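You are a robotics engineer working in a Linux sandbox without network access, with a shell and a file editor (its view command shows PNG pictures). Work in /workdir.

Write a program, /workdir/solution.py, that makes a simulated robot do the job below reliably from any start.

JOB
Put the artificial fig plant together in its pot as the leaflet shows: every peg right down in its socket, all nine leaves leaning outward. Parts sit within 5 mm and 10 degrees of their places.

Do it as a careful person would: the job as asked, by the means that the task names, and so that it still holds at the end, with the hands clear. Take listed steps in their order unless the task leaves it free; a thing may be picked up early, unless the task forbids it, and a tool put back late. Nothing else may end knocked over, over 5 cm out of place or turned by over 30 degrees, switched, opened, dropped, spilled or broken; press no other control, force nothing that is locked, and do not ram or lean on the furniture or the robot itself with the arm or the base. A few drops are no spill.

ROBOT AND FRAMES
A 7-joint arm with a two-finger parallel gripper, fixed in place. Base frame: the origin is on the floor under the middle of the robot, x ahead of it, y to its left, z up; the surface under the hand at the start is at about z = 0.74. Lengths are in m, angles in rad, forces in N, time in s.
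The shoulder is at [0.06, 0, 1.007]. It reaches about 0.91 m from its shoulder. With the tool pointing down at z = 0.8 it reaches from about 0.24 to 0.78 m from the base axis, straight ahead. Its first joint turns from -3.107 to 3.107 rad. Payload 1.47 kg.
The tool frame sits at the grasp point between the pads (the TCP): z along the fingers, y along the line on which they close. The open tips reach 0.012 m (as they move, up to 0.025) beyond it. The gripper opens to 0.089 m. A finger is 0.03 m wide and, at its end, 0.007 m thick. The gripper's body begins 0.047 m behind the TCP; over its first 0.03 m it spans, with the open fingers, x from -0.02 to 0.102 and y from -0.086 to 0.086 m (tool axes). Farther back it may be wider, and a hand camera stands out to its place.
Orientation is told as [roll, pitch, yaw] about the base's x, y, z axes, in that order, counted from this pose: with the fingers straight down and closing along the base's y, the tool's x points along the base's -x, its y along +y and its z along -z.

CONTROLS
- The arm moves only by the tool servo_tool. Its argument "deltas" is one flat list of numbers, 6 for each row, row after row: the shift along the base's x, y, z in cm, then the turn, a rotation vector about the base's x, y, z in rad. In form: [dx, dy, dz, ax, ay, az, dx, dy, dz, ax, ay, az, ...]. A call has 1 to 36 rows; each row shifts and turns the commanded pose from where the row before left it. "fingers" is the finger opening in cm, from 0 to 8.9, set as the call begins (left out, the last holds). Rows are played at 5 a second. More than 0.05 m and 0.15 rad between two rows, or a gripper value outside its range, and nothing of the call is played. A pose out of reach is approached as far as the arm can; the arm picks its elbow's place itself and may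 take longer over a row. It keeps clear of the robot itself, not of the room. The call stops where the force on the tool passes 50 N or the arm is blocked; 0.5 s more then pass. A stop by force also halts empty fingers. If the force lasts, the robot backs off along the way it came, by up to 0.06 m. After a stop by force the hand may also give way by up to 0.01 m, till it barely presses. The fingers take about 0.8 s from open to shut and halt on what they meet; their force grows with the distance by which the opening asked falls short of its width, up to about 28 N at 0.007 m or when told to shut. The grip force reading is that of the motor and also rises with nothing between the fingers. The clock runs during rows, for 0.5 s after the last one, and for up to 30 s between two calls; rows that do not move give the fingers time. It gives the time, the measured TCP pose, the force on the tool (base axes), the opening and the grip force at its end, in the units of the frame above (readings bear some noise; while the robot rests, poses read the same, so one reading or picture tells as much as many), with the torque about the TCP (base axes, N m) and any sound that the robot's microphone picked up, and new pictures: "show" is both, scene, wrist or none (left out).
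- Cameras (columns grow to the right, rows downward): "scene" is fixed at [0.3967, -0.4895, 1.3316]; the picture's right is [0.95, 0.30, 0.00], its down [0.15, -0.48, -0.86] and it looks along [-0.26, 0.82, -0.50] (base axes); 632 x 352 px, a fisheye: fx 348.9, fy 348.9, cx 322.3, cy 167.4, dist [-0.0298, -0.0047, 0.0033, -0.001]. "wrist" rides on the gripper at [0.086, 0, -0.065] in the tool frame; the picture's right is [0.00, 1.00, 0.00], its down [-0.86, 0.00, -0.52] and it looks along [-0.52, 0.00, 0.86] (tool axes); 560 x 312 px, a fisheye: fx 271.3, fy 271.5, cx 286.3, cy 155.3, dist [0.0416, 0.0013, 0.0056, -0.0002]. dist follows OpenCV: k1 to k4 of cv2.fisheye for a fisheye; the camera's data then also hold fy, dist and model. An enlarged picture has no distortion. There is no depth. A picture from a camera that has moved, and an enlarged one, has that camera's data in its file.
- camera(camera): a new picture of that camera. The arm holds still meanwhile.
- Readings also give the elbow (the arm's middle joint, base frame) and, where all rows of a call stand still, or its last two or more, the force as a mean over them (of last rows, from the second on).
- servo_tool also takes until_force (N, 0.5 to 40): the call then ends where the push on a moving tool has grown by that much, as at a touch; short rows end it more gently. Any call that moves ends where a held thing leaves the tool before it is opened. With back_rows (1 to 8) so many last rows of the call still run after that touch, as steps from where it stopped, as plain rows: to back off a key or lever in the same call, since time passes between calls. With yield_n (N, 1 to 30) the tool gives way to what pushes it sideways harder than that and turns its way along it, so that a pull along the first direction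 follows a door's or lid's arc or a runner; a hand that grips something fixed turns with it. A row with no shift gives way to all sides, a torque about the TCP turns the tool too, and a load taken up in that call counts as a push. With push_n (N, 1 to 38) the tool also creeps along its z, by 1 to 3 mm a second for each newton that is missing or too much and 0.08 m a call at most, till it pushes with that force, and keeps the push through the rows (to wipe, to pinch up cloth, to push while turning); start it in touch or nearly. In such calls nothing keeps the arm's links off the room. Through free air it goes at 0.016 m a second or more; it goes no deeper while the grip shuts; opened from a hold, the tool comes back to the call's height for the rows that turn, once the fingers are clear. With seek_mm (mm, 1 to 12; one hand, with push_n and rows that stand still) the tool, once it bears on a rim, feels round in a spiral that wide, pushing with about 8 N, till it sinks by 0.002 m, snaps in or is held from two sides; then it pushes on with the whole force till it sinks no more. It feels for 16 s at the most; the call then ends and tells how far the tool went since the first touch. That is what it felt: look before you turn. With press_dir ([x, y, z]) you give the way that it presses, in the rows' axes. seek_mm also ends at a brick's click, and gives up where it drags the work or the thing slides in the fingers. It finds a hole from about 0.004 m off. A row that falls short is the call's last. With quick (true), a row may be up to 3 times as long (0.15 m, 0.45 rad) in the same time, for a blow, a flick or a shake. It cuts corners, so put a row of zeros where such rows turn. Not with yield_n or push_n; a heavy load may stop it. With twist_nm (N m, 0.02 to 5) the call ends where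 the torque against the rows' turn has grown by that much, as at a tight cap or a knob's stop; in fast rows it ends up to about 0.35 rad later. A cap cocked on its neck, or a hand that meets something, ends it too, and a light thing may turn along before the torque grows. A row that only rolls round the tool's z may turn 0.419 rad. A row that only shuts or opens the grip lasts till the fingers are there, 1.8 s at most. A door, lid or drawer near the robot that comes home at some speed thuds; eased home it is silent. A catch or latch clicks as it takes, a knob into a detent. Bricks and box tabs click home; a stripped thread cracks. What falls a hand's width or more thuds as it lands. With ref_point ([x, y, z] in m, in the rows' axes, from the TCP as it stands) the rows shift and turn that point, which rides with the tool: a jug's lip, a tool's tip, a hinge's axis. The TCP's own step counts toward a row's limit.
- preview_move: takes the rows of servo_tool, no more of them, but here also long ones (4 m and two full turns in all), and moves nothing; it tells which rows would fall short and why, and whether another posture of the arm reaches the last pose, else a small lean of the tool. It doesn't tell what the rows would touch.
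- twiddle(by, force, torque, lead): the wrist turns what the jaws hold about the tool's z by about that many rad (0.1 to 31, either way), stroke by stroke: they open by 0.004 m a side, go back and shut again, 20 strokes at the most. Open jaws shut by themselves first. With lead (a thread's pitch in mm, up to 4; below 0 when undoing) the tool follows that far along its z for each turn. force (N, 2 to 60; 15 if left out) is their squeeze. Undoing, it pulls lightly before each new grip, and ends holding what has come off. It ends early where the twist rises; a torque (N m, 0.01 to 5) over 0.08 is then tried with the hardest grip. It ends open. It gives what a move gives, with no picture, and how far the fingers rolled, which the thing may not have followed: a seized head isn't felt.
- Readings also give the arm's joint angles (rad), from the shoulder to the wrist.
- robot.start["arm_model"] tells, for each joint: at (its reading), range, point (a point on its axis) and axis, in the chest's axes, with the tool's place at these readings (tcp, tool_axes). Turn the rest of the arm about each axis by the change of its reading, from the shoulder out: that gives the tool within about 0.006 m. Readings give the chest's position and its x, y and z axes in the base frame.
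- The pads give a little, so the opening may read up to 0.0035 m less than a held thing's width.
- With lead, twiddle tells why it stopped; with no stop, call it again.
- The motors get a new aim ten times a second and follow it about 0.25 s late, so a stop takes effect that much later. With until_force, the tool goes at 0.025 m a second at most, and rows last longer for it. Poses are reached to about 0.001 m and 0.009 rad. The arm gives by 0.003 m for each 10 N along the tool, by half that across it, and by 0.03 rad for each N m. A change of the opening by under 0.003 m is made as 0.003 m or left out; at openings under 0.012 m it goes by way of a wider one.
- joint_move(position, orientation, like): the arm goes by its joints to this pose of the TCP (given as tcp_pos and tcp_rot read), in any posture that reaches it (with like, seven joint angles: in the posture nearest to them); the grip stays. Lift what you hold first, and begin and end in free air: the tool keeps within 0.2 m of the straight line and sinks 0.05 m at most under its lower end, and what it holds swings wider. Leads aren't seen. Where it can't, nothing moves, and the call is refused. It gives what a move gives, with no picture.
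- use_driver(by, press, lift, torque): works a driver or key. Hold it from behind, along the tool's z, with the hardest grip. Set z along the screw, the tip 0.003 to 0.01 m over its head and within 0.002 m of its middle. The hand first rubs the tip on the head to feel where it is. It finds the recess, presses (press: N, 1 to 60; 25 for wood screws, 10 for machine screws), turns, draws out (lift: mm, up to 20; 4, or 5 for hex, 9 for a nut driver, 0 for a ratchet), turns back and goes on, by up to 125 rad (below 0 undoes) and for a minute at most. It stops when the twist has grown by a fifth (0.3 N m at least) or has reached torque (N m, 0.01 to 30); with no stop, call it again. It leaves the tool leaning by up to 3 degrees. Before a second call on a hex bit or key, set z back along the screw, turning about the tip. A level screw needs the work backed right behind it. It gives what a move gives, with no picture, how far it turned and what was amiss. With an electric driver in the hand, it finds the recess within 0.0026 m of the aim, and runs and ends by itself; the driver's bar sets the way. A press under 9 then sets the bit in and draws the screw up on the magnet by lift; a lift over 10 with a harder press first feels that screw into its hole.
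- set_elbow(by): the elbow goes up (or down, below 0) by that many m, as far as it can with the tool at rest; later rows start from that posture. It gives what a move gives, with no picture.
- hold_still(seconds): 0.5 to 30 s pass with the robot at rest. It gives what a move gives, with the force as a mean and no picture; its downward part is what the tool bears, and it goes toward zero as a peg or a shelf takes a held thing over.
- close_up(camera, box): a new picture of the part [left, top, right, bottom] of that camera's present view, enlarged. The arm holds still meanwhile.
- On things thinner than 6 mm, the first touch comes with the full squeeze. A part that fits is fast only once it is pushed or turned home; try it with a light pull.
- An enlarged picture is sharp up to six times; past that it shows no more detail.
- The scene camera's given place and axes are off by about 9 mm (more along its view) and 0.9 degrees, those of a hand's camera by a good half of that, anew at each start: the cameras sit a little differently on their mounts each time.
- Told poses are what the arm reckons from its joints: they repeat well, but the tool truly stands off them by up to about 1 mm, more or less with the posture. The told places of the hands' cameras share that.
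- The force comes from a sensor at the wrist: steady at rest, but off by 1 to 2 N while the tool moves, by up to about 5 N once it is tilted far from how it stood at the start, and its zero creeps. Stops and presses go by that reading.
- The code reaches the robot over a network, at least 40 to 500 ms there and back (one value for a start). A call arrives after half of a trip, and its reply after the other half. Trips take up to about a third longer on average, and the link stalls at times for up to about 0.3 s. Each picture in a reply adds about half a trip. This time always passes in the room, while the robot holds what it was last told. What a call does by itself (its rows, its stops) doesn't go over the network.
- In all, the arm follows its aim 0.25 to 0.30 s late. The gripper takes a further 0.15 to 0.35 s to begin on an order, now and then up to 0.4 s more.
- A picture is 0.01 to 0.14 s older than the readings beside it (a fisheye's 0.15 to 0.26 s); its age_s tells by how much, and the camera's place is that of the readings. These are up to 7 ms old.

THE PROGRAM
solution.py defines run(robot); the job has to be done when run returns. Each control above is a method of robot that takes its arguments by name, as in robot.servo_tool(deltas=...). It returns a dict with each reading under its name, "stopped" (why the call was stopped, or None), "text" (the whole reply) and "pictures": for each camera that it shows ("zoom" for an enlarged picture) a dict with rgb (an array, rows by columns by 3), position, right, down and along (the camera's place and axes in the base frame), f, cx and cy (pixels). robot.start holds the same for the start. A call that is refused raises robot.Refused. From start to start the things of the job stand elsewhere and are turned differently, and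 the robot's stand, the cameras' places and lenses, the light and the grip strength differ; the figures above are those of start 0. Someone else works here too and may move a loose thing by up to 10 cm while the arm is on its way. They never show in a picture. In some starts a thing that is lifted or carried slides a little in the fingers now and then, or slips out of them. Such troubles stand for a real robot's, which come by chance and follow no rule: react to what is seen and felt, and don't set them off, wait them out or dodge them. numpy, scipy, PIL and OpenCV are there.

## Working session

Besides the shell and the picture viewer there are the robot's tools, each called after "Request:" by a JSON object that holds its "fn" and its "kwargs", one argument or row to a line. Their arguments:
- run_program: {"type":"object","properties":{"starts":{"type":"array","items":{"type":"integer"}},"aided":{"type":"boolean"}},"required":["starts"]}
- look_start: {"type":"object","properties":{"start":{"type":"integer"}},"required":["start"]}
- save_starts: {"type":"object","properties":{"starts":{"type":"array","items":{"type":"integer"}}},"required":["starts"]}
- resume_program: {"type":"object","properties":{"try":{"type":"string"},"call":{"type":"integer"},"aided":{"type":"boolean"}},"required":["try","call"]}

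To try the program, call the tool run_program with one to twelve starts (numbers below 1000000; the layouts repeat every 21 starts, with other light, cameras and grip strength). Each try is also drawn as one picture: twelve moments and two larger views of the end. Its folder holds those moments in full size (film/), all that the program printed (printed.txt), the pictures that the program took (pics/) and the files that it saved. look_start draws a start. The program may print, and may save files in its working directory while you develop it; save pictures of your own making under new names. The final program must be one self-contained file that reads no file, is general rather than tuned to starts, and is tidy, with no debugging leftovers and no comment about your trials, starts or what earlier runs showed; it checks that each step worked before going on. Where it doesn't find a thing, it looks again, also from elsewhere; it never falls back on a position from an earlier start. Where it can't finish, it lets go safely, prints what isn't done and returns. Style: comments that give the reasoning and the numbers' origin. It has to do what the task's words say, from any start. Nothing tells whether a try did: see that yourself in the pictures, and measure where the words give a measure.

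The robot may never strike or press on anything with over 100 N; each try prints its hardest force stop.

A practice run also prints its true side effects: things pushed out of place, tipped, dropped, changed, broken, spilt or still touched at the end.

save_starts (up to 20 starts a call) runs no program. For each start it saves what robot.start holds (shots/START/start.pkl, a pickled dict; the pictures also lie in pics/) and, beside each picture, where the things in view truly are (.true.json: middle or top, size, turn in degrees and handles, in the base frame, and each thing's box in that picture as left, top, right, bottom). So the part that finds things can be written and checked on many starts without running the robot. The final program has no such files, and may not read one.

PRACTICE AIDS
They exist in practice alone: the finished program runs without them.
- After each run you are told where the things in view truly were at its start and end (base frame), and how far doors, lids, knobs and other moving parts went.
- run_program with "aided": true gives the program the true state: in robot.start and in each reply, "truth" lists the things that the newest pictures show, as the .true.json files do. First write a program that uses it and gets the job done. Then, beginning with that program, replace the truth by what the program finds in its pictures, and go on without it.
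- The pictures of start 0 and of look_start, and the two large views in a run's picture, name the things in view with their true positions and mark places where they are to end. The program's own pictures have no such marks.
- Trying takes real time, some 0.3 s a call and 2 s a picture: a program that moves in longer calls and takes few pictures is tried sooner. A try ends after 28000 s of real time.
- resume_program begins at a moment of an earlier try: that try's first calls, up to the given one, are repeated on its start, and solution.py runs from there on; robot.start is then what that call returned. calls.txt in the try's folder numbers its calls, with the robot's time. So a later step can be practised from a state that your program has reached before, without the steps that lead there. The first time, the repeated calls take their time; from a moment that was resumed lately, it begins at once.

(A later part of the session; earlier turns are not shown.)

```bash
cd /workdir && cat src/f_plan.py
```

```text
# ---------------------------------------------------------------- choosing grasps

STANDOFF = 45 * MM  # the last stretch, over which the open hand moves along its own axis
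PUSH = 65 * MM      # the length of a push; it swings a leaf by about 30 degrees


def handle(part):
    """The round stretch of a part that the pads pinch: its ends along z and its diameter, in mm."""
    if part.kind == 'trunk':
        return 0, TRUNK_HEIGHT[part.size], 2 * TRUNK_RADIUS[part.size] - 0.2
    return dict(leaf=(0, COLLAR_HEIGHT, 2 * COLLAR_RADIUS), gravel=(6, 15.64, 34.1), bud=(20, 32, 14.7))[part.kind]


def centre(part):
    """The middle of a part's handle."""
    return apply(part.T, UP * np.mean(handle(part)[:2]) * MM)


def jaws(part, G):
    """A frame (part's axes) on the handle where the pads meet it: z along the handle, y across the pads."""
    low, high, _ = handle(part)
    across = unit(G[:3, 1] * (1, 1, 0))
    height = np.clip(apply(G, UP * 0.018)[2], (low + 3) * MM, (high - 3) * MM)
    return pose(np.c_[np.cross(across, UP), across, UP], UP * height)


def centred(part, G):
    """What becomes of a grasp as the pads shut: they bring the handle midway between them and along them."""
    pivot = jaws(part, G)
    axis = np.cross(G[:3, 1], pivot[:3, 1])
    G = pose(p=pivot[:3, 3]) @ pose(rot(axis)) @ pose(p=-pivot[:3, 3]) @ G
    return G @ shift(y=apply(inv(G), pivot[:3, 3])[1])


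def tight(gap, wanted, least):
    """The cost of a clearance: none from `wanted` up, and endless under `least` (mm)."""
    gap = np.asarray(gap) / MM
    return np.where(gap < least, np.inf, 2 * np.clip((wanted - gap) / (wanted - least), 0, 1) ** 2)


@functools.lru_cache(maxsize=None)
def surroundings(kind, size):
    """Points on a part apart from its handle, dense near it; for a leaf also those on the trunk that takes it."""
    shape, middle = Thing(kind, size).shape, centre(Thing(kind, size, np.eye(4)))
    fine, coarse = shape.cloud(0.6 * MM, (0,)), shape.cloud(2.5 * MM, (0,))
    own = np.r_[fine[norm(fine - middle) < 0.035], coarse[norm(coarse - middle) > 0.033]]
    if kind != 'leaf':
        return own, own[:0]
    trunk = Thing('trunk', size, inv(cups(size)[0])).cloud(0.6 * MM)
    return own, trunk[(trunk[:, 2] > -0.005) & (norm(trunk) < 0.035)]


class Grasp:
    """A way to hold a part: G is the tool's pose in the part's axes. The hand comes with `opening` and leaves a
    socket with `release`, which is less, as there is little room in the plant."""

    def __init__(self, part, G, cost=0.0, wanted=2.5):
        self.G, self.cost, self.wanted = G, cost, wanted
        self.own, self.trunk = surroundings(part.kind, part.size)
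        self.width = handle(part)[2] * MM
        self.opening = self.width + dict(leaf=8, bud=9, trunk=11, gravel=15)[part.kind] * MM
        self.release = self.width + dict(leaf=5, bud=6, trunk=8, gravel=10)[part.kind] * MM

    def gap(self, X):
        return hand_gap(apply(inv(self.G), X), self.width, 4 * MM)

    def own_cost(self):
        """The cost of how near the hand comes to the rest of the part."""
        X, gap = apply(inv(self.G), self.own), self.gap(self.own)
        for back in np.linspace(0, STANDOFF, 5):
            if gap > -MM:
                gap = hand_gap(X + UP * back, self.opening, gap)
        return tight(gap, self.wanted, -0.5)


def pinches(part, middle, spins, pitch, aside, bite, spare):
    """Tool poses whose pads close across a part's handle at the height `middle`: from any side (spin), with the
    tool at an angle to its axis (pitch) and the handle off the pads' middle (aside). The tips go just so deep
    that `bite` mm of the handle would still lie on the pads if they were `spare` mm short."""
    low, high, width = handle(part)
    along = np.arange(low, high, 0.1) - middle
    x, z = aside + along * np.sin(pitch * DEG), -along * np.cos(pitch * DEG)
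    outside = np.maximum(np.abs(x) - 11.9, 0)  # the pad is 29.4 wide, its corners rounded by 2.8, 1.35 from the tip
    needed = np.sort((z + 4.15 - np.sqrt(np.maximum(2.8 ** 2 - outside ** 2, 0)))[outside < 2.8])
    if len(needed) <= bite / 0.1:
        return []
    depth = (needed[int(bite / 0.1)] + spare) * MM - tip_reach(width * MM)
    tool = turn(y=-pitch * DEG) @ pose(DOWN) @ shift(-aside * MM, 0, depth)
    return [shift(z=middle * MM) @ turn(z=spin * DEG) @ tool for spin in spins]


@functools.lru_cache(maxsize=None)
def grasps(kind, size, final):
    """All grasps to be tried on a part; with the `final` ones it can go into the plant."""
    part = Thing(kind, size)
    if kind == 'leaf' and final:
        # In the plant the fingers pass between the blade and the top of the trunk, with 0.5 mm to spare on each
        # side at a small leaf. They keep to the middle of that gap. Past 35 degrees the trunk hides the peg.
        found = []
        for spin, pitch in itertools.product(range(-20, 21, 10), range(10, 36, 5)):
            row = [Grasp(part, G) for aside in np.arange(-5, 5, 0.5) + 0.25 * pitch - 7
                   for G in pinches(part, 9, [spin], pitch, aside, 5, 2)]
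            cost = (spin / 40) ** 2 + max(pitch - 25, 0) / 10
            found.append(max(((min(g.gap(g.own), g.gap(g.trunk)), cost, g.G) for g in row), key=lambda f: f[0]))
        best = min(max(f[0] for f in found), 2.5 * MM)
        return [Grasp(part, G, 1.5 * max(best - gap, 0) / (best + 0.5 * MM) + cost, 0)
                for gap, cost, G in found if gap > -0.3 * MM]
    middles, pitches, asides, bite, spare = dict(
        leaf=([7], range(-180, 180, 12), (-11, -6, 0, 6, 11), 5, 2.2),
        trunk=(handle(part)[1] - np.array([7, 18, 30]), range(-60, 61, 10) if final else range(-140, 141, 20),
               [0], 8, 3.5),
        bud=([26], range(-70, 71, 10), (-9, -5, 0, 5, 9), 7, 2.5), gravel=([11.5], (-10, 0, 10), [0], 4.2, 2))[kind]
    return [Grasp(part, G, (aside / 12) ** 2 + (middles[0] - middle) / 60)
            for middle, pitch, aside in itertools.product(middles, pitches, asides)
            for G in pinches(part, middle, range(0, 360, 12 if kind == 'leaf' else 20), pitch, aside, bite, spare)]


def way_out(part):
    """The direction in which a part is lifted: along its peg if it stands, as that may be in a socket."""
    return part.T[:3, 2] if lean(part.T) < 12 * DEG else UP


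def rests(part):
    """Attitudes in which a part may be put down with its lowest point at z = 0, each with a cost; the first is the
    one that it comes to rest in. A leaf falls on its belly from any tilt up to 120 degrees, where it stands on
    the tip of its blade. That is how one on its back is turned over; where that can't be done, it is first
    moved as it lies."""
    if part.kind == 'leaf':
        lying = LYING[part.size]
        tilts = [(turn(x=roll * DEG) @ turn(y=tilt * DEG), (roll / 30) ** 2 + ((tilt - lying) / 35) ** 2)
                 for tilt in [lying, lying - 15] + list(range(120, lying + 8, -15)) for roll in (0, -20, 20, -40, 40)]
        tilts.append((turn(y=ON_BACK[part.size] * DEG), 9))
    elif part.kind == 'trunk':  # on its peg, or on its peg and two cups at the tilt that its mesh gives
        tilts = [(np.eye(4), 0)] + [(turn(y=(70, 66, 90)[part.size] * DEG)
                                     @ turn(z=(120 * j - CUP_BEARING[part.size] - 60) * DEG), 0.5) for j in range(3)]
    else:
        tilts = [(np.eye(4), 0)]
    return [(shift(z=-apply(T, part.shape.corners)[:, 2].min()) @ T, cost) for T, cost in tilts]


def settled(part, T):
    """Where a part that is let go at T, touching the table, is likely to come to rest."""
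    if part.kind != 'leaf' or T[2, 0] > 0:  # not a leaf, or one on its back
        return T
    lowest = part.shape.corners[apply(T, part.shape.corners)[:, 2].argmin()]
    rest = turn(z=bearing(T[:3, 1]) - np.pi / 2) @ rests(part)[0][0]
    return shift(*apply(T, lowest) - apply(rest, lowest) * (1, 1, 0)) @ rest


def lies_over(upper, lower):
    """Whether one thing is in the way of another being lifted."""
    if norm(upper.middle - lower.middle) > upper.shape.radius + lower.shape.radius + STANDOFF:
        return False
    A, B = upper.cloud(2.5 * MM), lower.cloud(2.5 * MM)
    distance, k = cKDTree(A[:, :2]).query(B[:, :2])
    above = (A[k, 2] - B[:, 2])[distance < 2 * MM]
    return len(above) > 3 and above.mean() > 0 and above.min() < STANDOFF


def pushed(part, lane, wide, grip):
    """Where a part ends as a flat front, twice `wide` across, goes along a lane's x and meets what is higher than
    the lane. The force leans from the outline's normal by `grip` at most. The table's friction is taken to act at
    0.8 of the part's radius from its middle (the ellipsoidal model of slow pushing)."""
    T, stride = inv(lane) @ part.T, 5 * MM
    points = part.shape.cloud(2.5 * MM)
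    points = points[apply(T, points)[:, 2] > MM]
    for front in np.arange(stride, PUSH + MM, stride):
        X, middle = apply(T, points) * (1, 1, 0), apply(T, part.shape.middle) * (1, 1, 0)
        met = X[(np.abs(X[:, 1]) < wide) & (np.abs(X[:, 0] - front + stride) < stride)]
        if len(met):
            touch = met.mean(0)
            normal = unit((X - touch)[norm(X - touch) < 12 * MM].sum(0) + (MM, 0, 0))
            force = rot(UP * np.clip(-bearing(normal), -grip, grip)) @ normal
            spin = np.cross(touch - middle, force) / (0.8 * part.shape.radius) ** 2
            giving = max((force + np.cross(spin, touch - middle)) @ normal, 0.5)
            size = (front - met[:, 0].min()) * max(normal[0], 0) / giving
            T = shift(*middle + size * force) @ turn(*size * spin) @ shift(*-middle) @ T
    return part.at(lane @ T)


Plan = collections.namedtuple('Plan', 'cost part grasp end')


class Planner:
    """Picks a grasp together with the place where the part is let go, at the least cost."""

    def __init__(self, joints, table, edge):
        self.joints, self.table, self.edge = joints, table, edge

    def room(self, part, things):
        return Room(things, self.table, centre(part))

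    def socket_room(self, part, things):
        """The room round a part in its seat. A leaf's grasps allow for its trunk already."""
        return self.room(part, [t for t in things if part.kind != 'leaf' or (t.kind, t.size) != ('trunk', part.size)])

    def slant_cost(self, T, width):
        """The cost of tool poses for their lean and their height over the table."""
        slant = np.arccos(np.clip(-T[..., 2, 2], -1, 1))
        cost = (slant / (45 * DEG)) ** 2 + tight(hand_bottom(T, width) - self.table, 3, 1)
        return np.where(slant > 68 * DEG, np.inf, cost)

    def station_cost(self, room, T, width, opening, way, wanted, least, standoff=STANDOFF):
        """The cost of the hand at T, where it passes open along its own axis and shut to `width` along `way`."""
        gap = wanted * MM
        for back in np.array([0, 0.1, 0.2, 0.35, 0.55, 0.75, 1]) * STANDOFF:
            gap = room.gap(T @ shift(z=-back), opening, gap)
            gap = room.gap(shift(*way * back) @ T, width, gap)
            if gap < least * MM:
                return np.inf
        postures = []
        for E in (T, T @ shift(z=-standoff), shift(*way * standoff) @ T):
            q = self.joints.solve(E)
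            postures.append(q)
            if q is None or np.abs(q - postures[0]).max() > 1 or not room.admits(self.joints.links(q)):
                return np.inf
        spare = min(np.minimum(p - self.joints.low, self.joints.high - p).min() for p in postures)
        bend = min(p[5] for p in postures)  # round a straight wrist the joints spin for a small move
        strain = np.clip([1 - spare / 0.25, 1 - bend / 0.5], 0, 1).sum()
        return float(tight(gap, wanted, least) + 2 * strain)

    def seat_cost(self, room, seat, grasp):
        """The top of the plant may be at the end of the arm's reach; then half the standoff has to do."""
        station = room, seat @ grasp.G, grasp.width, grasp.release, seat[:3, 2], 3, -2
        cost = self.station_cost(*station)
        return cost if cost < np.inf else 1 + self.station_cost(*station, STANDOFF / 2)

    def take_cost(self, room, part, grasp):
        T, way = part.T @ grasp.G, way_out(part)
        cost = grasp.own_cost
        if cost < np.inf:
            cost = cost + self.station_cost(room, T, grasp.width, grasp.opening, way, 4, 0.5)
        if cost < np.inf:  # there must be a way up from there, with the part
            T = shift(*way * STANDOFF) @ T
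            router = Router(self.joints, room, grasp.width, apply(inv(grasp.G), part.shape.cloud(7 * MM)))
            if router.rise(T, self.joints.solve(T), self.table + 0.3) is None:
                return np.inf
        return cost

    def ranked(self, part, choices, ends):
        """Pairs of a grasp and an end (pose, cost), with the costs that are quick to tell, cheapest first."""
        G, width = np.array([g.G for g in choices]), choices[0].width
        first = np.array([g.cost for g in choices]) + self.slant_cost(part.T @ G, width)
        usable = np.flatnonzero(first < np.inf)
        costs = np.array([first[usable] + self.slant_cost(E @ G[usable], width) + extra for E, extra in ends])
        for j, i in zip(*np.unravel_index(np.argsort(costs, axis=None)[:np.isfinite(costs).sum()], costs.shape)):
            yield costs[j, i], choices[usable[i]], j

    def direct(self, part, things, seats, good=0.0):
        """The best Plan that takes a part to one of its seats in one go, or the first that is `good` enough."""
        best, taking = Plan(8.0, part, None, None), {}
        here = self.room(part, things)
        there = functools.lru_cache()(lambda j: self.socket_room(part.at(seats[j]), things))
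        for cost, grasp, j in self.ranked(part, grasps(part.kind, part.size, True), [(S, 0) for S in seats]):
            if cost > best.cost - 0.1 or best.cost < good:
                break
            if cost + taking.get(grasp, grasp.own_cost) < best.cost - 0.1:
                cost += self.seat_cost(there(j), seats[j], grasp)
                if cost + grasp.own_cost < best.cost and grasp not in taking:
                    taking[grasp] = self.take_cost(here, part, grasp)
                best = min(best, Plan(cost + taking.get(grasp, np.inf), part, grasp, seats[j]), key=lambda p: p.cost)
        return best if best.grasp else None

    def lift(self, part, things):
        """The best Plan that takes a part so that it can be put down again; its end is only an attitude."""
        best, taking = Plan(16.0, part, None, None), {}
        here, ends = self.room(part, things), [(shift(z=self.table) @ T, cost) for T, cost in rests(part)]
        for cost, grasp, j in self.ranked(part, grasps(part.kind, part.size, False), ends):
            if cost > best.cost - 0.1:
                break
            if grasp not in taking:
                taking[grasp] = self.take_cost(here, part, grasp)
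                best = min(best, Plan(cost + taking[grasp], part, grasp, ends[j][0]), key=lambda p: p.cost)
        return best if best.grasp else None

    def lanes(self, part, room):
        """Ways to push a part with the shut fingers, 2.5 mm over the table or a holder: the tool's first and last
        pose, and where the part ends with no friction at the tips and with much. The tips measure 32 by 14 mm,
        and more further up."""
        X = part.cloud(2.5 * MM)
        for heading, aside, floor in itertools.product(range(0, 360, 15), np.linspace(-0.8, 0.8, 11), (0, PLATE, RAIL)):
            lane = (shift(*part.middle[:2], self.table + (floor + 2.5) * MM) @ turn(z=heading * DEG)
                    @ shift(y=aside * part.shape.radius))
            Y = apply(inv(lane), X)
            for spin, ahead, wide in ((0, 16 * MM, 7 * MM), (90, 10 * MM, 16 * MM)):
                across = Y[np.abs(Y[:, 1]) < wide + 3 * MM]
                if (across[:, 2] > 3 * MM).sum() < 8:
                    continue
                front = lane @ shift(across[:, 0].min() - 4 * MM)
                start = front @ shift(-ahead, 0, tip_reach(0)) @ turn(z=spin * DEG) @ pose(DOWN)
                if room.gap(start, 0.0, MM) > -3 * MM and hand_gap(apply(inv(start), X), 0.0, 2 * MM) > 1.5 * MM:
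                    outcomes = [pushed(part, front, wide, grip * DEG) for grip in (0, 30)]
                    if all(norm(moved.middle - part.middle) > PUSH / 3 for moved in outcomes):  # no mere graze
                        for T in (start, start @ turn(z=np.pi)):
                            yield T, shift(*lane[:3, 0] * PUSH) @ T, outcomes

    def push(self, part, things):
        """The tool's first and last pose for a push after which a part can likely be taken, or None."""
        room, others = Room(things, self.table), cKDTree(np.concatenate([t.cloud(2.5 * MM) for t in things]))

        @functools.lru_cache()
        def crowding(moved):
            """The cost of the part running into other things (not what it lies on), or ending near them."""
            if inside(self.edge, moved.middle) < min(inside(self.edge, part.middle), part.shape.radius):
                return np.inf
            gaps = others.query(moved.cloud(2.5 * MM) + UP * 5 * MM, distance_upper_bound=2 * MM)[0]
            return 0.05 * np.isfinite(gaps).sum() - 150 * min(room.distance(centre(moved) + UP * 0.012), 0.05)

        options = [(max(map(crowding, lane[2])), *lane) for lane in self.lanes(part, room)]
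        best, seen = (np.inf, None), []
        for cost, start, end, outcomes in sorted(options, key=lambda option: option[0]):
            if len(seen) < 10 and not any(alike(outcomes[0], other, 6 * MM) for other in seen):
                for A, B in ((start, end), (end, start)):
                    if cost < np.inf:
                        near = Room(things, self.table, apply(A, UP * tip_reach(0)))
                        cost += self.station_cost(near, A, 0.0, 0.0, unit((B - A)[:3, 3]), 3, 1)
                if cost < np.inf:
                    seen.append(outcomes[0])
                    cost += sum(plan.cost / 2 if plan else 10 for plan in (self.lift(o, things) for o in outcomes))
                    best = min(best, (cost, (start, end)), key=lambda option: option[0])
        return best[1]

    def spots(self, part, attitude, things):
        """Shifts and turns over the table after which a part in this attitude lies free of all things; best first."""
        cell, low = 5 * MM, self.edge.min(0) - 0.2
        free = np.zeros(np.ceil((self.edge.max(0) + 0.2 - low) / cell).astype(int)[::-1], np.uint8)
        cv2.fillConvexPoly(free, ((self.edge - low) / cell).round().astype(np.int32), 1)
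        inland = ndimage.distance_transform_edt(free) * cell
        for thing in things:
            taken = np.clip((thing.cloud(cell)[:, :2] - low) / cell, 0, np.array(free.shape[::-1]) - 1).astype(np.int32)
            free[taken[:, 1], taken[:, 0]] = 0
            if thing.kind == 'leaflet':
                cv2.fillConvexPoly(free, cv2.convexHull(taken), 0)
        space = ndimage.distance_transform_edt(free) * cell
        roomy = space[::4, ::4] > 0.025
        places = np.argwhere(roomy)[:, ::-1] * 4 * cell + low
        outline = thinned(apply(attitude, part.shape.cloud(cell)) * (1, 1, 0), 2 * cell)
        axis = next(t for t in things if t.kind == 'pot').T[:2, 3]
        # A part that falls bounces by about 0.1 m, so it is best not carried near the edge, or over the plant.
        beyond = wrap(bearing(places.T) - bearing(axis)) * wrap(bearing(part.middle) - bearing(axis)) < 0
        risk = 0.15 * np.maximum(0.15 - inland[::4, ::4][roomy], 0) + 0.012 * beyond
        options = []
        for yaw in np.arange(0, 360, 30) * DEG:
            X = (places[:, None] + apply(turn(z=yaw), np.r_[[attitude[:3, 3]], outline])[:, :2] - low) / cell
            room = ndimage.map_coordinates(space, X.T[::-1], order=0)
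            merit = np.minimum(room.min(0), 0.035) + 0.4 * np.minimum(room[0], 0.06) - risk \
                - 0.05 * np.abs(norm(places) - 0.52) - 0.01 * norm(places - part.middle[:2])
            for ahead in (0, 0.15):  # the hand will come from over the part and lean along it; the plant is wide
                merit -= 0.3 * np.maximum(0.32 - norm(places + ahead * np.array([np.cos(yaw), np.sin(yaw)]) - axis), 0)
            options += [(m, p, yaw) for m, p, least in zip(merit, places, room.min(0)) if least > 0.012]
        return [shift(*p) @ turn(z=yaw) for _, p, yaw in sorted(options, key=lambda o: -o[0])]

    def parking(self, part, grasp, things, cost_then):
        """Where to put down a held part. cost_then tells the cost of taking it up again from a pose."""
        ends = [(shift(z=self.table) @ T, cost) for T, cost in rests(part)]
        attitude = min(ends, key=lambda end: end[1] + self.slant_cost(end[0] @ grasp.G, grasp.width))[0]
        options = []
        for k, spot in enumerate(self.spots(part, settled(part, attitude), things)[::5]):
            if options and k >= 240:
                break
            end = spot @ attitude
            room = self.room(part.at(end), things)
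            cost = self.station_cost(room, end @ grasp.G, grasp.width, grasp.opening, UP, 8, 3)
            if cost < 1:
                options.append((cost + cost_then(settled(part, end)), end))
                if options[-1][0] < 1.5 + 0.05 * len(options) or len(options) == 40:
                    break
        return min(options, key=lambda option: option[0])[1] if options else None
```

```bash
cd /workdir && cat src/b_sight.py && cat dev/sv.py && cat dev/off.py && cat dev/lg && cat dev/vc.py
```

```text
# ---------------------------------------------------------------- pictures and outline fitting

# Where the task says that the wrist camera sits on the tool. Hand measures by how much each start differs.
MOUNT = pose(rot((0, -31.13 * DEG, 0)) @ rot((0, 0, np.pi / 2)), (0.086, 0, -0.065))


def sample(image, u):
    return cv2.remap(image, u[..., 0].astype(np.float32), u[..., 1].astype(np.float32), cv2.INTER_LINEAR,
                     borderMode=cv2.BORDER_REPLICATE)


class View:
    """A wrist picture with its lens, the camera's pose and the opening of the fingers that show in it."""

    def __init__(self, picture, hand):
        u, _, v = np.linalg.svd(np.array([picture['right'], picture['down'], picture['along']]).T)
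        self.told = pose(u @ v, picture['position'])
        self.opening, self.reading = hand.opening, hand.reply['tcp_pos']
        self.place(hand)
        self.f = np.array([picture['f'], picture.get('fy', picture['f'])])
        self.centre = np.array([picture['cx'], picture['cy']])
        self.dist = picture.get('dist')
        self.rgb = np.asarray(picture['rgb'])[..., :3]
        self.size = np.array(self.rgb.shape[1::-1])
        # The square root gives edges in the shade about as much weight as those in the light.
        self.soft = cv2.GaussianBlur(np.sqrt(self.rgb.astype(np.float32) / 255), (0, 0), 0.8)

    def place(self, hand):
        """Works out the poses of the tool and of the camera, by what the hand now knows of the camera's mount."""
        self.tool = self.told @ inv(hand.told_mount)
        self.T, self.cover = self.tool @ hand.mount, None

    def pixels(self, X):
        """Camera axes to pixels."""
        if self.dist is None:
            return X[..., :2] / np.maximum(X[..., 2:], 1e-4) * self.f + self.centre
        r = np.hypot(X[..., 0], X[..., 1]) + 1e-12
        t = np.arctan2(r, X[..., 2])
        k, t2 = self.dist, t * t
        bent = t * (1 + t2 * (k[0] + t2 * (k[1] + t2 * (k[2] + t2 * k[3]))))
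        return X[..., :2] * (bent / r)[..., None] * self.f + self.centre

    def project(self, X):
        return self.pixels(apply(inv(self.T), X))

    def shows(self, u, margin=3):
        return ((u > margin) & (u < self.size - 1 - margin)).all(-1)

    def fingers(self):
        """The poses of the two fingers in the tool's axes."""
        return [turn(z=a) @ shift(0, self.opening / 2, tip_reach(self.opening)) for a in (0, np.pi)]

    def handed(self):
        """Which pixels the fingers and their links may cover."""
        if self.cover is None:
            self.cover = np.zeros(self.rgb.shape[:2], np.uint8)
            signs = np.array([(x, y, z) for x in (-1, 1) for y in (-1, 1) for z in (-1, 1)])
            for middle, half, rounding, _ in list(zip(*hand_boxes(self.opening)))[:7]:
                for side in (-1, 1):
                    corners = (middle + signs * (half + rounding * np.array([1, 0, 1]) + 1.5 * MM)) * (1, side, 1)
                    hull = cv2.convexHull(self.project(apply(self.tool, corners)).astype(np.int32))
                    cv2.fillConvexPoly(self.cover, hull, 1)
        return self.cover > 0

    def covered(self, things):
        """Which pixels of a fisheye picture these things take up."""
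        mask = np.zeros(self.rgb.shape[:2], np.uint8)
        for thing in things:
            u = self.project(thing.cloud(2.5 * MM))
            u = u[self.shows(u, 0)].round().astype(int)
            mask[u[:, 1], u[:, 0]] = 1
        return cv2.dilate(mask, np.ones((5, 5))) > 0

    def screen(self, things):
        """Triangles (camera axes) of the hand and of these things: what may stand in front of an edge."""
        placed = [(FINGER, self.tool @ F) for F in self.fingers()] + [(links_shape(self.opening), self.tool)]
        placed += [(t.shape, t.T) for t in things]
        return np.concatenate([apply(inv(self.T) @ T, shape.facing(apply(inv(T), self.T[:3, 3])))
                               for shape, T in placed])


def hidden(X, tris):
    """Which points lie behind a triangle (all in camera axes)."""
    tris = tris[(tris[:, :, 2] > 0.003).all(1)]
    flat, spots = tris[..., :2] / tris[..., 2:], X[:, :2] / np.maximum(X[:, 2:], 1e-4)
    tris = tris[((flat.max(1) >= spots.min(0)) & (flat.min(1) <= spots.max(0))).all(1)]
    a, b, c = tris[:, 0], tris[:, 1], tris[:, 2]
    normal = np.cross(b - a, c - a)
    depth = (normal * a).sum(1)
    rays = X.astype(np.float32)

    def along(v):
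        return rays @ (v * np.sign(depth)[:, None]).astype(np.float32).T

    within = (along(np.cross(a, b)) > 0) & (along(np.cross(b, c)) > 0) & (along(np.cross(c, a)) > 0)
    nearly = (1 - 0.3 * MM / norm(X))[:, None].astype(np.float32)  # an edge does not hide itself
    return (within & (along(normal) * nearly > np.abs(depth).astype(np.float32))).any(1)


class Trace:
    """A mesh's visible outline in one view, with the picture's edges that lie across it within `reach`."""
    PEAKS = 5

    def __init__(self, view, shape, C, screen, reach, count):
        eye = inv(C)[:3, 3]
        points, along, silhouette = shape.outline(eye, count)
        X = apply(C, points)
        keep = view.shows(view.pixels(X)) & (X[:, 2] > 0.01)
        if keep.any():
            keep[keep] = ~hidden(X[keep], np.concatenate([apply(C, shape.facing(eye)), screen]))
        self.points, self.silhouette = points[keep], silhouette[keep]
        if not keep.any():
            return
        X = X[keep]
        self.u = view.pixels(X)
        tangent = unit(view.pixels(X + along[keep] @ C[:3, :3].T * 1e-4) - self.u)
        self.normal = np.c_[-tangent[:, 1], tangent[:, 0]]
        self.pixel = norm(X) / view.f[0]  # metres per pixel
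        span = int(np.clip(reach / np.median(self.pixel), 3, 90)) + 2
        s = np.arange(-span, span + 1.0)
        line = self.u[:, None] + self.normal[:, None] * s[:, None]
        profile = sum(sample(view.soft, line + tangent[:, None] * aside) for aside in (-1.5, 0, 1.5)) / 3
        slope = norm(profile[:, 2:] - profile[:, :-2])
        peak = np.where((slope[:, 1:-1] >= slope[:, :-2]) & (slope[:, 1:-1] > slope[:, 2:]), slope[:, 1:-1], 0)
        j = np.argsort(-peak, axis=1)[:, :self.PEAKS]
        a, b, c = (np.take_along_axis(slope, j + k, 1) for k in range(3))
        between = np.clip(0.5 * (a - c) / np.minimum(a - 2 * b + c, -1e-9), -1, 1)
        self.offset = (s[j + 2] + between) * self.pixel[:, None]
        # Grain gives slopes of about 0.01; a clear edge 0.04 and more.
        height = np.take_along_axis(peak, j, 1)
        self.weight = np.clip((height - 0.012) / 0.03, 0, 1) * (0.6 + 0.4 * np.minimum(height / 0.15, 1))

    def hits(self):
        """For each point, whether an edge lies on it (to a pixel and the mesh's own 0.15 mm)."""
        return ((np.abs(self.offset) < self.pixel[:, None] + 0.15 * MM) & (self.weight > 0.1)).any(1)


def align(links, sigma, reach, starts=60, count=700):
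    """Finds the parameters that lay meshes on the edges in pictures.

    links: (view, shape, place, screen), where place(x) gives the mesh's pose in the camera's axes.
    sigma: how far each parameter may be from zero. reach: how far an outline may be from its edge at first.
    Each round shares every outline point out among the edges near it and solves for x, with a narrowing
    sense of "near". The first round sets out from many guesses, as wood grain and veins make false edges.
    Returns x and the traces at x.
    """
    random = np.random.default_rng(0)
    sigma = np.asarray(sigma, float)
    x = np.zeros(len(sigma))
    reaches = [reach] + [r for r in (reach / 2, 2.5 * MM, 1 * MM) if r < 0.7 * reach and r <= max(reach / 2, MM)]
    for reach in reaches + [0]:
        traces = [(Trace(view, shape, place(x), screen, reach, count), view, place)
                  for view, shape, place, screen in links]
        traces = [(t, view, place) for t, view, place in traces if len(t.points)]
        if not traces or not reach:
            break
        J = np.concatenate([np.stack([
            ((view.pixels(apply(place(x + step), t.points)) - t.u) * t.normal).sum(1) * t.pixel * 1e3
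            for step in np.diag(sigma) * 1e-3], 1) for t, view, place in traces])
        offset, weight, pixel = (np.concatenate([getattr(t, name) for t, _, _ in traces])
                                 for name in ('offset', 'weight', 'pixel'))
        floor = 0.5 * pixel + 0.05 * MM
        z = random.normal(size=(starts, len(x)))
        z *= np.minimum(1, 0.6 * reach / (np.sqrt(((z @ J.T) ** 2).mean(1)) + 1e-9))[:, None]
        z[0] = 0
        pairs = (J[:, :, None] * J[:, None]).reshape(len(J), -1)
        for near in np.geomspace(reach / (4 if starts > 1 else 2.5), reach / 12, 7):
            spread = np.maximum(near, floor)
            miss = (offset - (z @ J.T)[..., None]) / spread[:, None]
            share = weight * np.exp(-0.5 * np.minimum(miss * miss, 60))
            # Neighbouring points err together, so about one in ten counts as a measurement.
            trust = 0.1 / (share.sum(2) + 0.2) / (0.5 * spread + 0.5 * floor) ** 2
            A = ((trust * share.sum(2)) @ pairs).reshape(len(z), len(x), len(x)) + np.eye(len(x))
            z = np.linalg.solve(A, ((trust * (share * offset).sum(2)) @ J - x / sigma)[..., None])[..., 0]
        score = share.max(2).sum(1) - 0.003 * len(J) * ((z + x / sigma) ** 2).sum(1)
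        x = x + z[score.argmax()] * sigma
        starts = max(1, starts // 8)
    return x, [t for t, _, _ in traces]


def agreement(traces):
    """The share of the visible silhouette that lies on an edge; too little in sight counts as none."""
    hits = [t.hits()[t.silhouette] for t in traces]
    return sum(h.sum() for h in hits) / max(sum(map(len, hits)), 25)


def fit(thing, views, others, sigma, reach, pivot=None, riders=(), **how):
    """Moves a thing's pose onto its outline in the views, and returns the agreement.

    sigma: shifts (mm) and turns (degrees) that are likely, along and about the axes of `pivot` (a pose in
    the thing's axes; its middle if left out). riders: things on it, whose outlines count too; they are not moved.
    """
    pivot = pose(p=thing.shape.middle) if pivot is None else pivot
    before = thing.T @ pivot

    def place(k, C, after, x):  # the arm's poses err by up to 1 mm, so all views but the last may shift a little
        return shift(*x[6 + 2 * k:8 + 2 * k]) @ C @ twist(x[:6]) @ after

    links = [(view, piece.shape, functools.partial(place, k, inv(view.T) @ before, inv(before) @ piece.T),
              view.screen([t for t in others if t is not piece and may_hide(t, piece, view)]))
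             for k, view in enumerate(views) for piece in [thing, *riders]]
    sigma = np.r_[np.multiply(sigma, [MM] * 3 + [DEG] * 3), np.full(2 * len(views) - 2, 0.5 * MM)]
    x, thing.traces = align(links, sigma, reach, **how)
    thing.T = before @ twist(x[:6]) @ inv(pivot)
    return agreement(thing.traces)


def refit(thing, views, others, tries, pivot=None):
    """Like fit, with ever wider tries (sigma, reach) until one agrees well. A wider one has to be clearly better."""
    start, results = thing.T, []
    for sigma, reach in tries:
        thing.T = start
        results.append((fit(thing, views, others, sigma, reach, pivot), thing.T))
        if results[-1][0] > 0.8:
            break
    agrees, thing.T = results[np.argmax([a - 0.08 * k for k, (a, _) in enumerate(results)])]
    return agrees


def may_hide(front, back, view):
    a, b = front.middle - view.T[:3, 3], back.middle - view.T[:3, 3]
    nearest = b * np.clip(a @ b / (b @ b), 0, 1)
    return norm(a - nearest) < front.shape.radius + back.shape.radius
import sys,re,time; sys.path.insert(0,'/workdir/dev')
from wide import *
def truths(run,upto):
    out=[]
    for l in open(glob.glob('/workdir/runs/%s*'%run)[0]+'/log.txt'):
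        m=re.search(r'#(\d+)\s+truth (.*) (\[.*\]) (\d+)',l)
        if m and int(m[1])<=upto: out.append((m[2].replace('plastic ','').replace(' piece','').replace('white plant ','').replace('stem ',''),np.array(eval(m[3])),int(m[4])))
    return out
def sweep_end(run):
    for l in open(glob.glob('/workdir/runs/%s*'%run)[0]+'/log.txt'):
        m=re.search(r'#(\d+) (SEARCH|GAUGE)',l)
        if m: return int(m[1])
class Rob: pass
def replay(run):
    n=sweep_end(run); vs,w=load(run,0,n); r=Rob(); r.start=w['start']; job=Job(r); job.search=lambda e:None
    def sweep():
        return vs
    job.sweep=sweep; job.survey(); return job,vs,truths(run,n)
if __name__=='__main__':
    for run in sys.argv[1:]:
        t0=time.time(); job,vs,tr=replay(run); bad=[]
        for name,c,tilt in tr:
            d=min([norm((t.middle-c)[:2 if name in('leaflet',) else 3]) for t in job.things if t.name==name]+[9])
            if d>(0.012 if 'trunk' in name or name=='leaflet' else 0.006): bad.append('%s %s %s'%(name,c[:2],'MISSING' if d>0.1 else '%.0fmm'%(d/MM)))
        print(run,len(vs),'views %.0fs'%(time.time()-t0),'edge',job.scene.edge.min(0).round(2),job.scene.edge.max(0).round(2),bad,'weak',[(t.name,round(t.agreement,2)) for t in job.things if t.agreement<0.65],flush=True)
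import sys; sys.path.insert(0,'/workdir/dev')
from sv import *
def job_at(run,n):
    d=state(run,n); D=glob.glob('/workdir/runs/%s*'%run)[0]; w=pickle.load(open(D+'/wide.pkl','rb')); r=Rob(); r.start=w['start'] if 'wrist' in w['start'].get('pictures',{}) else pickle.load(open(sorted(glob.glob('/workdir/runs/*_%s/wide.pkl'%D.split('_')[-1]))[0],'rb'))['start']; j=Job(r)
    j.hand.error=d['error']; j.table=d['table']; s=j.scene=Scene.__new__(Scene); s.table,s.white,s.edge=d['table'],d['white'],d['edge']; s.things=[]; j.clues=d['clues']; j.doubt=d.get('doubt',False)
    for k,z,T,n in d['things']: s.things.append(Thing(k,z,T)); s.things[-1].parked=n
    if d['plant']:
        j.plant=Plant(s.things[d['plant'][0]]); j.planner=Planner(j.hand.joints,j.table,s.edge)
        for i,seat in d['plant'][1]: j.plant.attach(s.things[i],seat)
    j.hand.T=d['T']; q=j.hand.joints.solve(d['T']); j.hand.reply=dict(r.start); j.hand.reply['joint angles']=q; j.hand.reply['width']=0.02
    if d['held']: k,z,G,b=d['held']; j.held=Thing(k,z,j.hand.T@inv(G)); j.grasp=j.gripped=Grasp(j.held,G); j.bound_for_plant=b
    return j
#!/bin/bash
# lg RUN pattern [width]
grep -E "$2" /workdir/runs/$1*/log.txt -h | sed 's/np.float64//g; s/, /,/g; s/  */ /g; s/stopped in row \([0-9]*\): the force on the tool changed.*/STOP\1/' | cut -c1-${3:-150}
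import cv2,glob,sys,numpy as np
# vc.py RUN call,call,... [size] [cols]
fs=[f for n in sys.argv[2].split(',') for f in sorted(glob.glob('/workdir/runs/%s*/v*_%s_*'%(sys.argv[1],n)))[:1]]
S=int(sys.argv[3]) if len(sys.argv)>3 else 450; C=int(sys.argv[4]) if len(sys.argv)>4 else 4
ims=[cv2.putText(cv2.resize(cv2.imread(f),(S,S)),f.split('/')[-1][5:-4],(3,14),0,0.45,(0,0,255),1) for f in fs]
C=min(C,len(ims)); ims+=[ims[0]*0]*(-len(ims)%C)
cv2.imwrite('/workdir/tmp/a.png',np.vstack([np.hstack(ims[k:k+C]) for k in range(0,len(ims),C)]))
```

```bash
cd /workdir && cat dev/trace.py dev/aid.py; ls runs/039_start126 | grep -v '^v' | head -60; dev/lg 039_start126 "DROP|Setback|found|find" | tail -40 | cut -c1-260
```

```text
# ---- development tracing: wraps the job's steps, logs fits and saves overlays
import traceback, builtins
JOB=[None]; LOGF=open('log.txt','w'); TRUTH={}
def L(*a):
    j=JOB[0]; t=j.hand.reply.get('time',0) if j else 0
    LOGF.write('%6.1f #%d '%(t,NCALL[0])+' '.join(str(x) for x in a)+'\n'); LOGF.flush()
_print=print
def print(*a):
    L('>>',*a)
    if not str(a[0]).endswith(' is in.'): _print('%.0f'%JOB[0].hand.reply.get('time',0),*a)
NCALL=[0]; DEEP=[0]
_fit=fit
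def fit(thing,views,others,sigma,reach,pivot=None,riders=(),**how):
    T0=thing.T; a=_fit(thing,views,others,sigma,reach,pivot,riders,**how)
    if not DEEP[0]:
        P=pose(p=thing.shape.middle) if pivot is None else pivot
        if thing.kind in('leaf','trunk','bud') and pivot is None: P=pose(p=UP*np.mean(handle(thing)[:2])*MM)
        L('   fit',thing.name,'r%.1f'%(reach/MM),'a %.2f'%a,[round(float(agreement([t])),2) for t in thing.traces] if len(views)>1 and not riders else '',six(inv(T0@P)@thing.T@P))
        v=views[-1]; v.tr=getattr(v,'tr',{}); v.tr[id(thing)]=thing.traces
        if not hasattr(v,'n'): NSHOT[0]+=1; v.n='v%03d_%d_%s_%s.jpg'%(NSHOT[0],NCALL[0],PHASE[0],thing.name.replace(' ','_'))
        cv2.imwrite(v.n,overlay(v,[t for tr in v.tr.values() for t in tr])[...,::-1],[1,80])
    return a
PHASE=['']
def quiet(cls,name):
    f=getattr(cls,name)
    def g(*a,**k):
        DEEP[0]+=1
        try: return f(*a,**k)
        finally: DEEP[0]-=1
    setattr(cls,name,g)
quiet(Scene,'find'); quiet(Scene,'gone')
def gdesc(G):
    z=-G[:3,2]; y=G[:3,1]; psi=np.degrees(np.arctan2(-y[0],y[1])); zz=turn(z=-psi*DEG)[:3,:3]@z; return 'spin %.0f pitch %.0f'%(psi,np.degrees(np.arctan2(-zz[0],zz[2])))
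def traced(name):
    f=getattr(Job,name)
    def g(self,*a,**k):
        PHASE[0]=name; t0=time.process_time(); L(name.upper(),*[x.name+' '+str(x.T[:3,3].round(3))+' tilt %.0f'%(lean(x.T)/DEG) if isinstance(x,Thing) else gdesc(x.G) if isinstance(x,Grasp) else '' if callable(x) else x for x in a])
        try: return f(self,*a,**k)
        finally:
            if name in('survey','search'): L('  things',*['%s %s %.0f;'%(t.name,t.middle.round(3),lean(t.T)/DEG) for t in self.things if not self.in_plant(t)],'missing',self.missing())
            if name in('survey','gauge'): L('  camera',six(self.hand.error),'told',(self.hand.told_mount[:3,3]/MM).round(2).tolist(),'table %.4f'%self.table)
            if name=='insert' and self.plant.parts: p=self.plant.parts[-1]; L('  sits',p.name,six(inv(p.seat)@p.sits),'lean %.1f'%(lean(p.T)/DEG))
            if name=='review': L('  reviewed',*['%s %s;'%(p.name,np.round(six(inv(p.seat)@p.sits),1).tolist()) for p in self.plant.parts])
            if name=='gauge' and self.plant: L('  potyaw %.1f'%((bearing(self.plant.pot.T[:3,0])/DEG-60)%120),'true',POTYAW[0]%120)
            if name in('survey','search','gauge','insert','park','review'):
                pickle.dump(dump(self),open('state_%d.pkl'%NCALL[0],'wb'))
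    setattr(Job,name,g)
_offset=Job.offset
def offset(self,reach):
    o=_offset(self,reach); L('   offset',np.round(o/MM,2).tolist(),'rot',np.round(six(inv(self.held.place)@self.held.T)[3:],1).tolist(),terr(self.held)); return o
def terr(part):
    c=[np.array(t['centre']) for t in SEEN[0] if part.name.split()[-1] in t['name']]
    if not c or part.kind!='leaf': return ''
    c=min(c,key=lambda c:norm(c-part.middle)); return 'terr %s'%np.round((apply(inv(part.T),c)-part.shape.middle)/MM,1).tolist()
SEEN=[[]]
Job.offset=offset
def dump(j):
    ix=lambda t:j.things.index(t)
    return j.scene and dict(told=j.hand.told_mount,error=j.hand.error,table=j.table,white=j.scene.white,edge=j.scene.edge,things=[(t.kind,t.size,t.T,t.parked) for t in j.things],clues=j.clues,T=j.hand.T,
                doubt=j.doubt,held=j.held and (j.held.kind,j.held.size,j.grasp.G,j.bound_for_plant),plant=j.plant and (ix(j.plant.pot) if j.plant.pot in j.things else None,[(ix(p),p.seat) for p in j.plant.parts if p in j.things]))
def restore(j,d):
    j.hand.told_mount=d.get('told',MOUNT); j.hand.lens.place(j.hand); j.hand.T=j.hand.lens.tool; j.hand.error=d['error']; j.table=d['table']; s=j.scene=Scene.__new__(Scene); s.table,s.white,s.edge=d['table'],d['white'],d['edge']; s.things=[]; j.clues=d['clues']; j.doubt=d.get('doubt',False)
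    for k,z,T,n in d['things']: s.things.append(Thing(k,z,T)); s.things[-1].parked=n
    if d['plant']:
        j.plant=Plant(s.things[d['plant'][0]]); j.planner=Planner(j.hand.joints,j.table,s.edge)
        for i,seat in d['plant'][1]: j.plant.attach(s.things[i],seat)
    if d['held']: k,z,G,b=d['held']; j.held=Thing(k,z,j.hand.T@inv(G)); j.grasp=j.gripped=Grasp(j.held,G); j.bound_for_plant=b
for n in ('survey','search','gauge','take','pinch','insert','park','let_go','lower','review','find_pot','push'): traced(n)
class Spy:
    def __init__(s,r):
        s.r=r; s.start=r.start; s.Refused=r.Refused
        if STATE:
            d=pickle.loads(STATE); s.now=r.servo_tool(deltas=[0]*6,show='wrist'); s.start=dict(d['start0'],pictures=s.now['pictures'],width=s.now['width']); NCALL[0]=d['call']+1
    def __getattr__(s,n):
        f=getattr(s.r,n)
        def g(**k):
            try: rep=f(**k)
            except s.Refused as e: L('   REFUSED',n,str(e)[:200],k); raise
            NCALL[0]+=1
            if n in('servo_tool','joint_move'):
                L('  ',n[:5],len(k.get('deltas',()))//6,{a:round(b,2) for a,b in k.items() if a in('fingers','until_force')},'p',rep['tcp_pos'],'F',rep['wrist_force'],'w',rep['width'],(rep['stopped'] or '')[:60],rep.get('sound') or '','q',np.round(rep['joint angles'],2).tolist(),*(['like',np.round(np.subtract(rep['joint angles'],k['like']),2).tolist()] if 'like' in k else []))
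                Q[0]=rep['joint angles']
            if n=='servo_tool':
                CMD[0]=None if rep['stopped'] or CMD[0] is None else CMD[0]+np.reshape(k['deltas'],(-1,6))[:,:3].sum(0)/100
            if n=='joint_move': CMD[0]=None
            if n=='preview_move' and 'every row' not in rep['text']: L('   PREVIEW',rep['text'][:200],'q',Q[0])
            if n in('camera','close_up'):
                pic=next(iter(rep['pictures'].values())); R=np.array([pic['right'],pic['down'],pic['along']]).T; p=(pose(R,pic['position'])@inv(JOB[0].hand.told_mount))[:3,3]
                if CMD[0] is None: CMD[0]=p; L('    @ reset')
                else: L('    @',np.round((p-CMD[0])/MM,2).tolist(),'aim',np.round((p-JOB[0].hand.T[:3,3])/MM,2).tolist())
            if n=='camera' and SAVE_WIDE: cv2.imwrite('w%04d.jpg'%NCALL[0],np.asarray(rep['pictures']['wrist']['rgb'])[::-1,::-1,::-1])
            if n=='camera': WIDE.append((NCALL[0],rep['pictures']['wrist'],JOB[0].hand.opening))
            if rep.get('truth'): SEEN[0]=rep['truth']
            for t in rep.get('truth') or []:
                if 'pot' in t['name']: POTYAW[0]=t['yaw']
                LAST[t.get('id',t['name'])]=t
                old=TRUTH.setdefault(t['name'],[]); c=np.array(t['centre'])
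                if not any(norm(c-o)<0.004 for o in old): old.append(c); L('      truth',t['name'],t['centre'],t.get('tilt'))
            return rep
        return g
Q=[0]; CMD=[None]; POTYAW=[0]; LAST={}; SAVE_WIDE=False; WIDE=[]; STATE=None; STOP=99
_Job=Job; _run=run
class Job(_Job):
    def __init__(self,robot):
        JOB[0]=self; _Job.__init__(self,robot)
        if STATE: self.hand.reply=robot.now; restore(self,pickle.loads(STATE))
    def advance(self):
        if 14-len(self.lacking)>=STOP: raise KeyboardInterrupt
        try: _Job.advance(self)
        except (Setback,self.hand.robot.Refused): raise
        except Exception: L(traceback.format_exc()); _print(traceback.format_exc()[-900:]); raise
def run(robot):
    t0=time.process_time(); spy=Spy(robot); pickle.dump({k:v for k,v in spy.start.items() if k not in('pictures','truth','text')},open('start0.pkl','wb'))
    try: _run(spy)
    except KeyboardInterrupt: pass
    except Exception: L(traceback.format_exc()); _print(traceback.format_exc()[-900:])
    pickle.dump(dict(wide=WIDE,start=robot.start,error=JOB[0].hand.error,told=JOB[0].hand.told_mount),open('wide.pkl','wb'))
# ---- development helpers
import pickle, time, os
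def overlay(view,traces,z=1,flip=True):
    im=cv2.resize((255*(view.rgb/255.)**0.75).astype(np.uint8),None,fx=z,fy=z,interpolation=cv2.INTER_CUBIC)
    for t in traces:
        if t.vid==id(view):
            for u,h in zip(t.u,t.hits()):
                x,y=np.round((u+0.5)*z-0.5).astype(int); im[y:y+2,x:x+2]=(255,255,0) if h else (255,0,0)
    return np.ascontiguousarray(im[::-1,::-1] if flip else im)
NSHOT=[0]
_ti=Trace.__init__
def _tinit(self,view,*a): self.vid=id(view); _ti(self,view,*a)
Trace.__init__=_tinit
def shot(name,view,things=()):
    NSHOT[0]+=1
    cv2.imwrite('v%03d_%s.jpg'%(NSHOT[0],name.replace(' ','_')),overlay(view,[t for th in things for t in getattr(th,'traces',[])])[...,::-1])
def six(T): return np.round(np.r_[T[:3,3]/MM,rotvec(T[:3,:3])/DEG],2).tolist()
def from_truth(t):
    n=t['name']; c=np.array(t['centre']); R=turn(z=t['yaw']*DEG)
    if 'leaflet' in n: return Thing('leaflet',None,shift(c[0],c[1],0.74)@R@turn(z=np.pi/2))
    if 'holder' in n: return Thing('holder',None,shift(c[0],c[1],0.74)@R@turn(z=np.pi/2))
    if 'pot' in n: return Thing('pot',None,shift(c[0],c[1],0.74)@R@turn(z=60*DEG))
    if 'gravel' in n: return Thing('gravel',None,shift(c[0],c[1],c[2]-0.008))
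    if 'bud' in n: return Thing('bud',None,shift(c[0],c[1],c[2]-0.0185))
    if 'trunk' in n:
        th=Thing('trunk',LENGTHS.index(n.split()[0])); m=apply(turn(z=60*DEG),th.shape.corners); m=(m.min(0)+m.max(0))/2
        th.T=shift(*c)@R@shift(*-m)@turn(z=60*DEG); return th
    if 'leaf' in n:
        th=Thing('leaf',SIZES.index(n.split()[0])); th.T=shift(*c)@R@turn(y=t['tilt']*DEG)@shift(*-th.shape.middle); return th
Hand.error=property(lambda h:inv(MOUNT)@h.mount,lambda h,e:setattr(h,'mount',MOUNT@e))
calls.txt
film
film.png
log.txt
pics
printed.txt
solution.py
start0.pkl
state_123.pkl
state_152.pkl
state_179.pkl
state_201.pkl
state_215.pkl
state_237.pkl
state_266.pkl
state_307.pkl
state_337.pkl
state_358.pkl
state_378.pkl
state_410.pkl
state_448.pkl
state_466.pkl
state_481.pkl
state_503.pkl
state_530.pkl
state_558.pkl
state_584.pkl
state_613.pkl
state_643.pkl
state_669.pkl
state_697.pkl
state_724.pkl
state_750.pkl
state_775.pkl
state_78.pkl
state_800.pkl
state_825.pkl
state_850.pkl
state_93.pkl
wide.pkl
 319.8 #198 >> DROP small leaf at [0.49,-0.34] h 0.11 inland 0.26 axis 0.22
 324.3 #201 >> Setback: the small leaf slipped out of the fingers.
 560.1 #355 >> DROP large leaf at [0.54,0.19] h 0.18 inland 0.31 axis 0.31
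 564.7 #358 >> Setback: the large leaf slipped out of the fingers.
 673.7 #426 >> DROP medium trunk at [0.42,0.27] h 0.08 inland 0.20 axis 0.40
 678.2 #429 >> Setback: the medium trunk slipped out of the fingers.
 728.8 #463 >> DROP medium trunk at [0.43,0.07] h 0.17 inland 0.21 axis 0.21
 733.3 #466 >> Setback: the medium trunk slipped out of the fingers.
 794.9 #507 >> Setback: not where it was: medium trunk.
 840.3 #536 >> Setback: not where it was: medium trunk.
 885.5 #564 >> Setback: not where it was: medium trunk.
 928.7 #590 >> Setback: not where it was: medium trunk.
 967.4 #614 REFUSED joint_move it found no way there; nothing moved {'position': [0.3182843726256316,0.060406723169271224,0.8292646391990195],'orienta
 975.1 #620 >> Setback: not where it was: medium trunk.
1020.7 #649 >> Setback: not where it was: medium trunk.
1062.3 #675 >> Setback: not where it was: medium trunk.
1108.7 #703 >> Setback: not where it was: medium trunk.
1149.9 #730 >> Setback: not where it was: medium trunk.
1187.4 #754 >> Setback: not where it was: medium trunk.
1226.2 #779 >> Setback: not where it was: medium trunk.
1270.8 #806 >> Setback: not where it was: medium trunk.
1312.6 #831 >> Setback: not where it was: medium trunk.
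1354.6 #856 >> Setback: not where it was: medium trunk.
```

```bash
cd /workdir && cat dev/wide.py; dev/lg 039_start126 "#(46[3-9]|4[7-9][0-9]|50[0-9]) .*(truth|things|SEARCH|TAKE|fit|PUSH)" 600 | head -20
```

```text
import sys,pickle,glob; sys.path.insert(0,'/workdir/dev')
from lib import *
import types
Hand.error=property(lambda h:inv(MOUNT)@h.mount,lambda h,e:setattr(h,'mount',MOUNT@e))
def load(run,lo=0,hi=42,error=None):
    D=glob.glob('/workdir/runs/%s*'%run)[0]; w=pickle.load(open(D+'/wide.pkl','rb'))
    e=w['error'] if error is None else error
    vs=[]
    for n,p,o in w['wide']:
        if lo<=n<=hi: vs.append(View(p,types.SimpleNamespace(opening=o,mount=MOUNT@e,told_mount=w.get('told',MOUNT),reply={'tcp_pos':(np.array(p['position'])-np.array([p['right'],p['down'],p['along']]).T@MOUNT[:3,:3].T@w.get('told',MOUNT)[:3,3])}))); vs[-1].n=n
    return vs,w
def state(run,n):
    return pickle.load(open(glob.glob('/workdir/runs/%s*'%run)[0]+'/state_%d.pkl'%n,'rb'))
 725.9 #463 truth medium trunk piece [0.428,0.073,0.91] 0
 728.8 #464 truth medium trunk piece [0.417,0.117,0.765] 93
 730.4 #465 truth medium trunk piece [0.42,0.106,0.759] 58
 755.5 #481 fit pot r4.0 a 0.97 [0.98,0.97,0.98,0.95] [-0.07,-0.2,-0.34,-0.0,-0.0,0.0]
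 755.5 #481 fit pot r10.0 a 0.71 [0.04,0.27,0.76,0.11,0.01,-0.16]
 755.5 #481 fit long trunk r6.0 a 0.74 [-0.57,0.89,-0.86,0.89,0.71,0.14]
 755.5 #481 fit large leaf r3.0 a 0.95 [0.97,0.93,0.95,0.96] [0.02,-0.21,0.63,0.16,-2.97,-0.14]
 755.5 #481 fit large leaf r3.0 a 0.94 [0.96,0.95,0.89,0.95] [0.5,-0.27,-0.28,1.07,-1.07,0.04]
 755.5 #481 fit large leaf r3.0 a 0.95 [0.48,0.97,0.94,0.93] [0.32,0.1,-0.11,-0.24,-1.32,-0.17]
 755.5 #481 SEARCH 
 784.6 #503 things holder [0.426 0.204 0.751] 0; holder [ 0.42 -0.443 0.751] 0; leaflet [ 0.79 -0.312 0.874] 0; small leaf [ 0.414 -0.538 0.746] 64; small leaf [ 0.373 -0.412 0.796] 3; medium leaf [ 0.51 -0.442 0.798] 3; medium leaf [ 0.593 -0.554 0.741] 52; bud [ 0.349 -0.54 0.782] 1; short trunk [0.387 0.406 0.773] 1; medium leaf [0.707 0.266 0.744] 52; small leaf [ 0.32 -0.63 0.744] 61; medium trunk [0.386 0.132 0.76 ] 89; missing []
 784.6 #503 PUSH medium trunk [0.405 0.132 0.763] tilt 89
 794.9 #507 fit medium trunk r6.0 a 0.19 [1.41,-3.55,3.43,-2.4,1.18,6.08]
 794.9 #507 fit medium trunk r12.0 a 0.21 [-1.18,-3.3,6.54,6.04,-4.58,2.94]
 794.9 #507 fit medium trunk r4.0 a 0.24 [-1.46,1.8,0.11,-2.32,-2.65,-0.69]
 794.9 #507 SEARCH 
```

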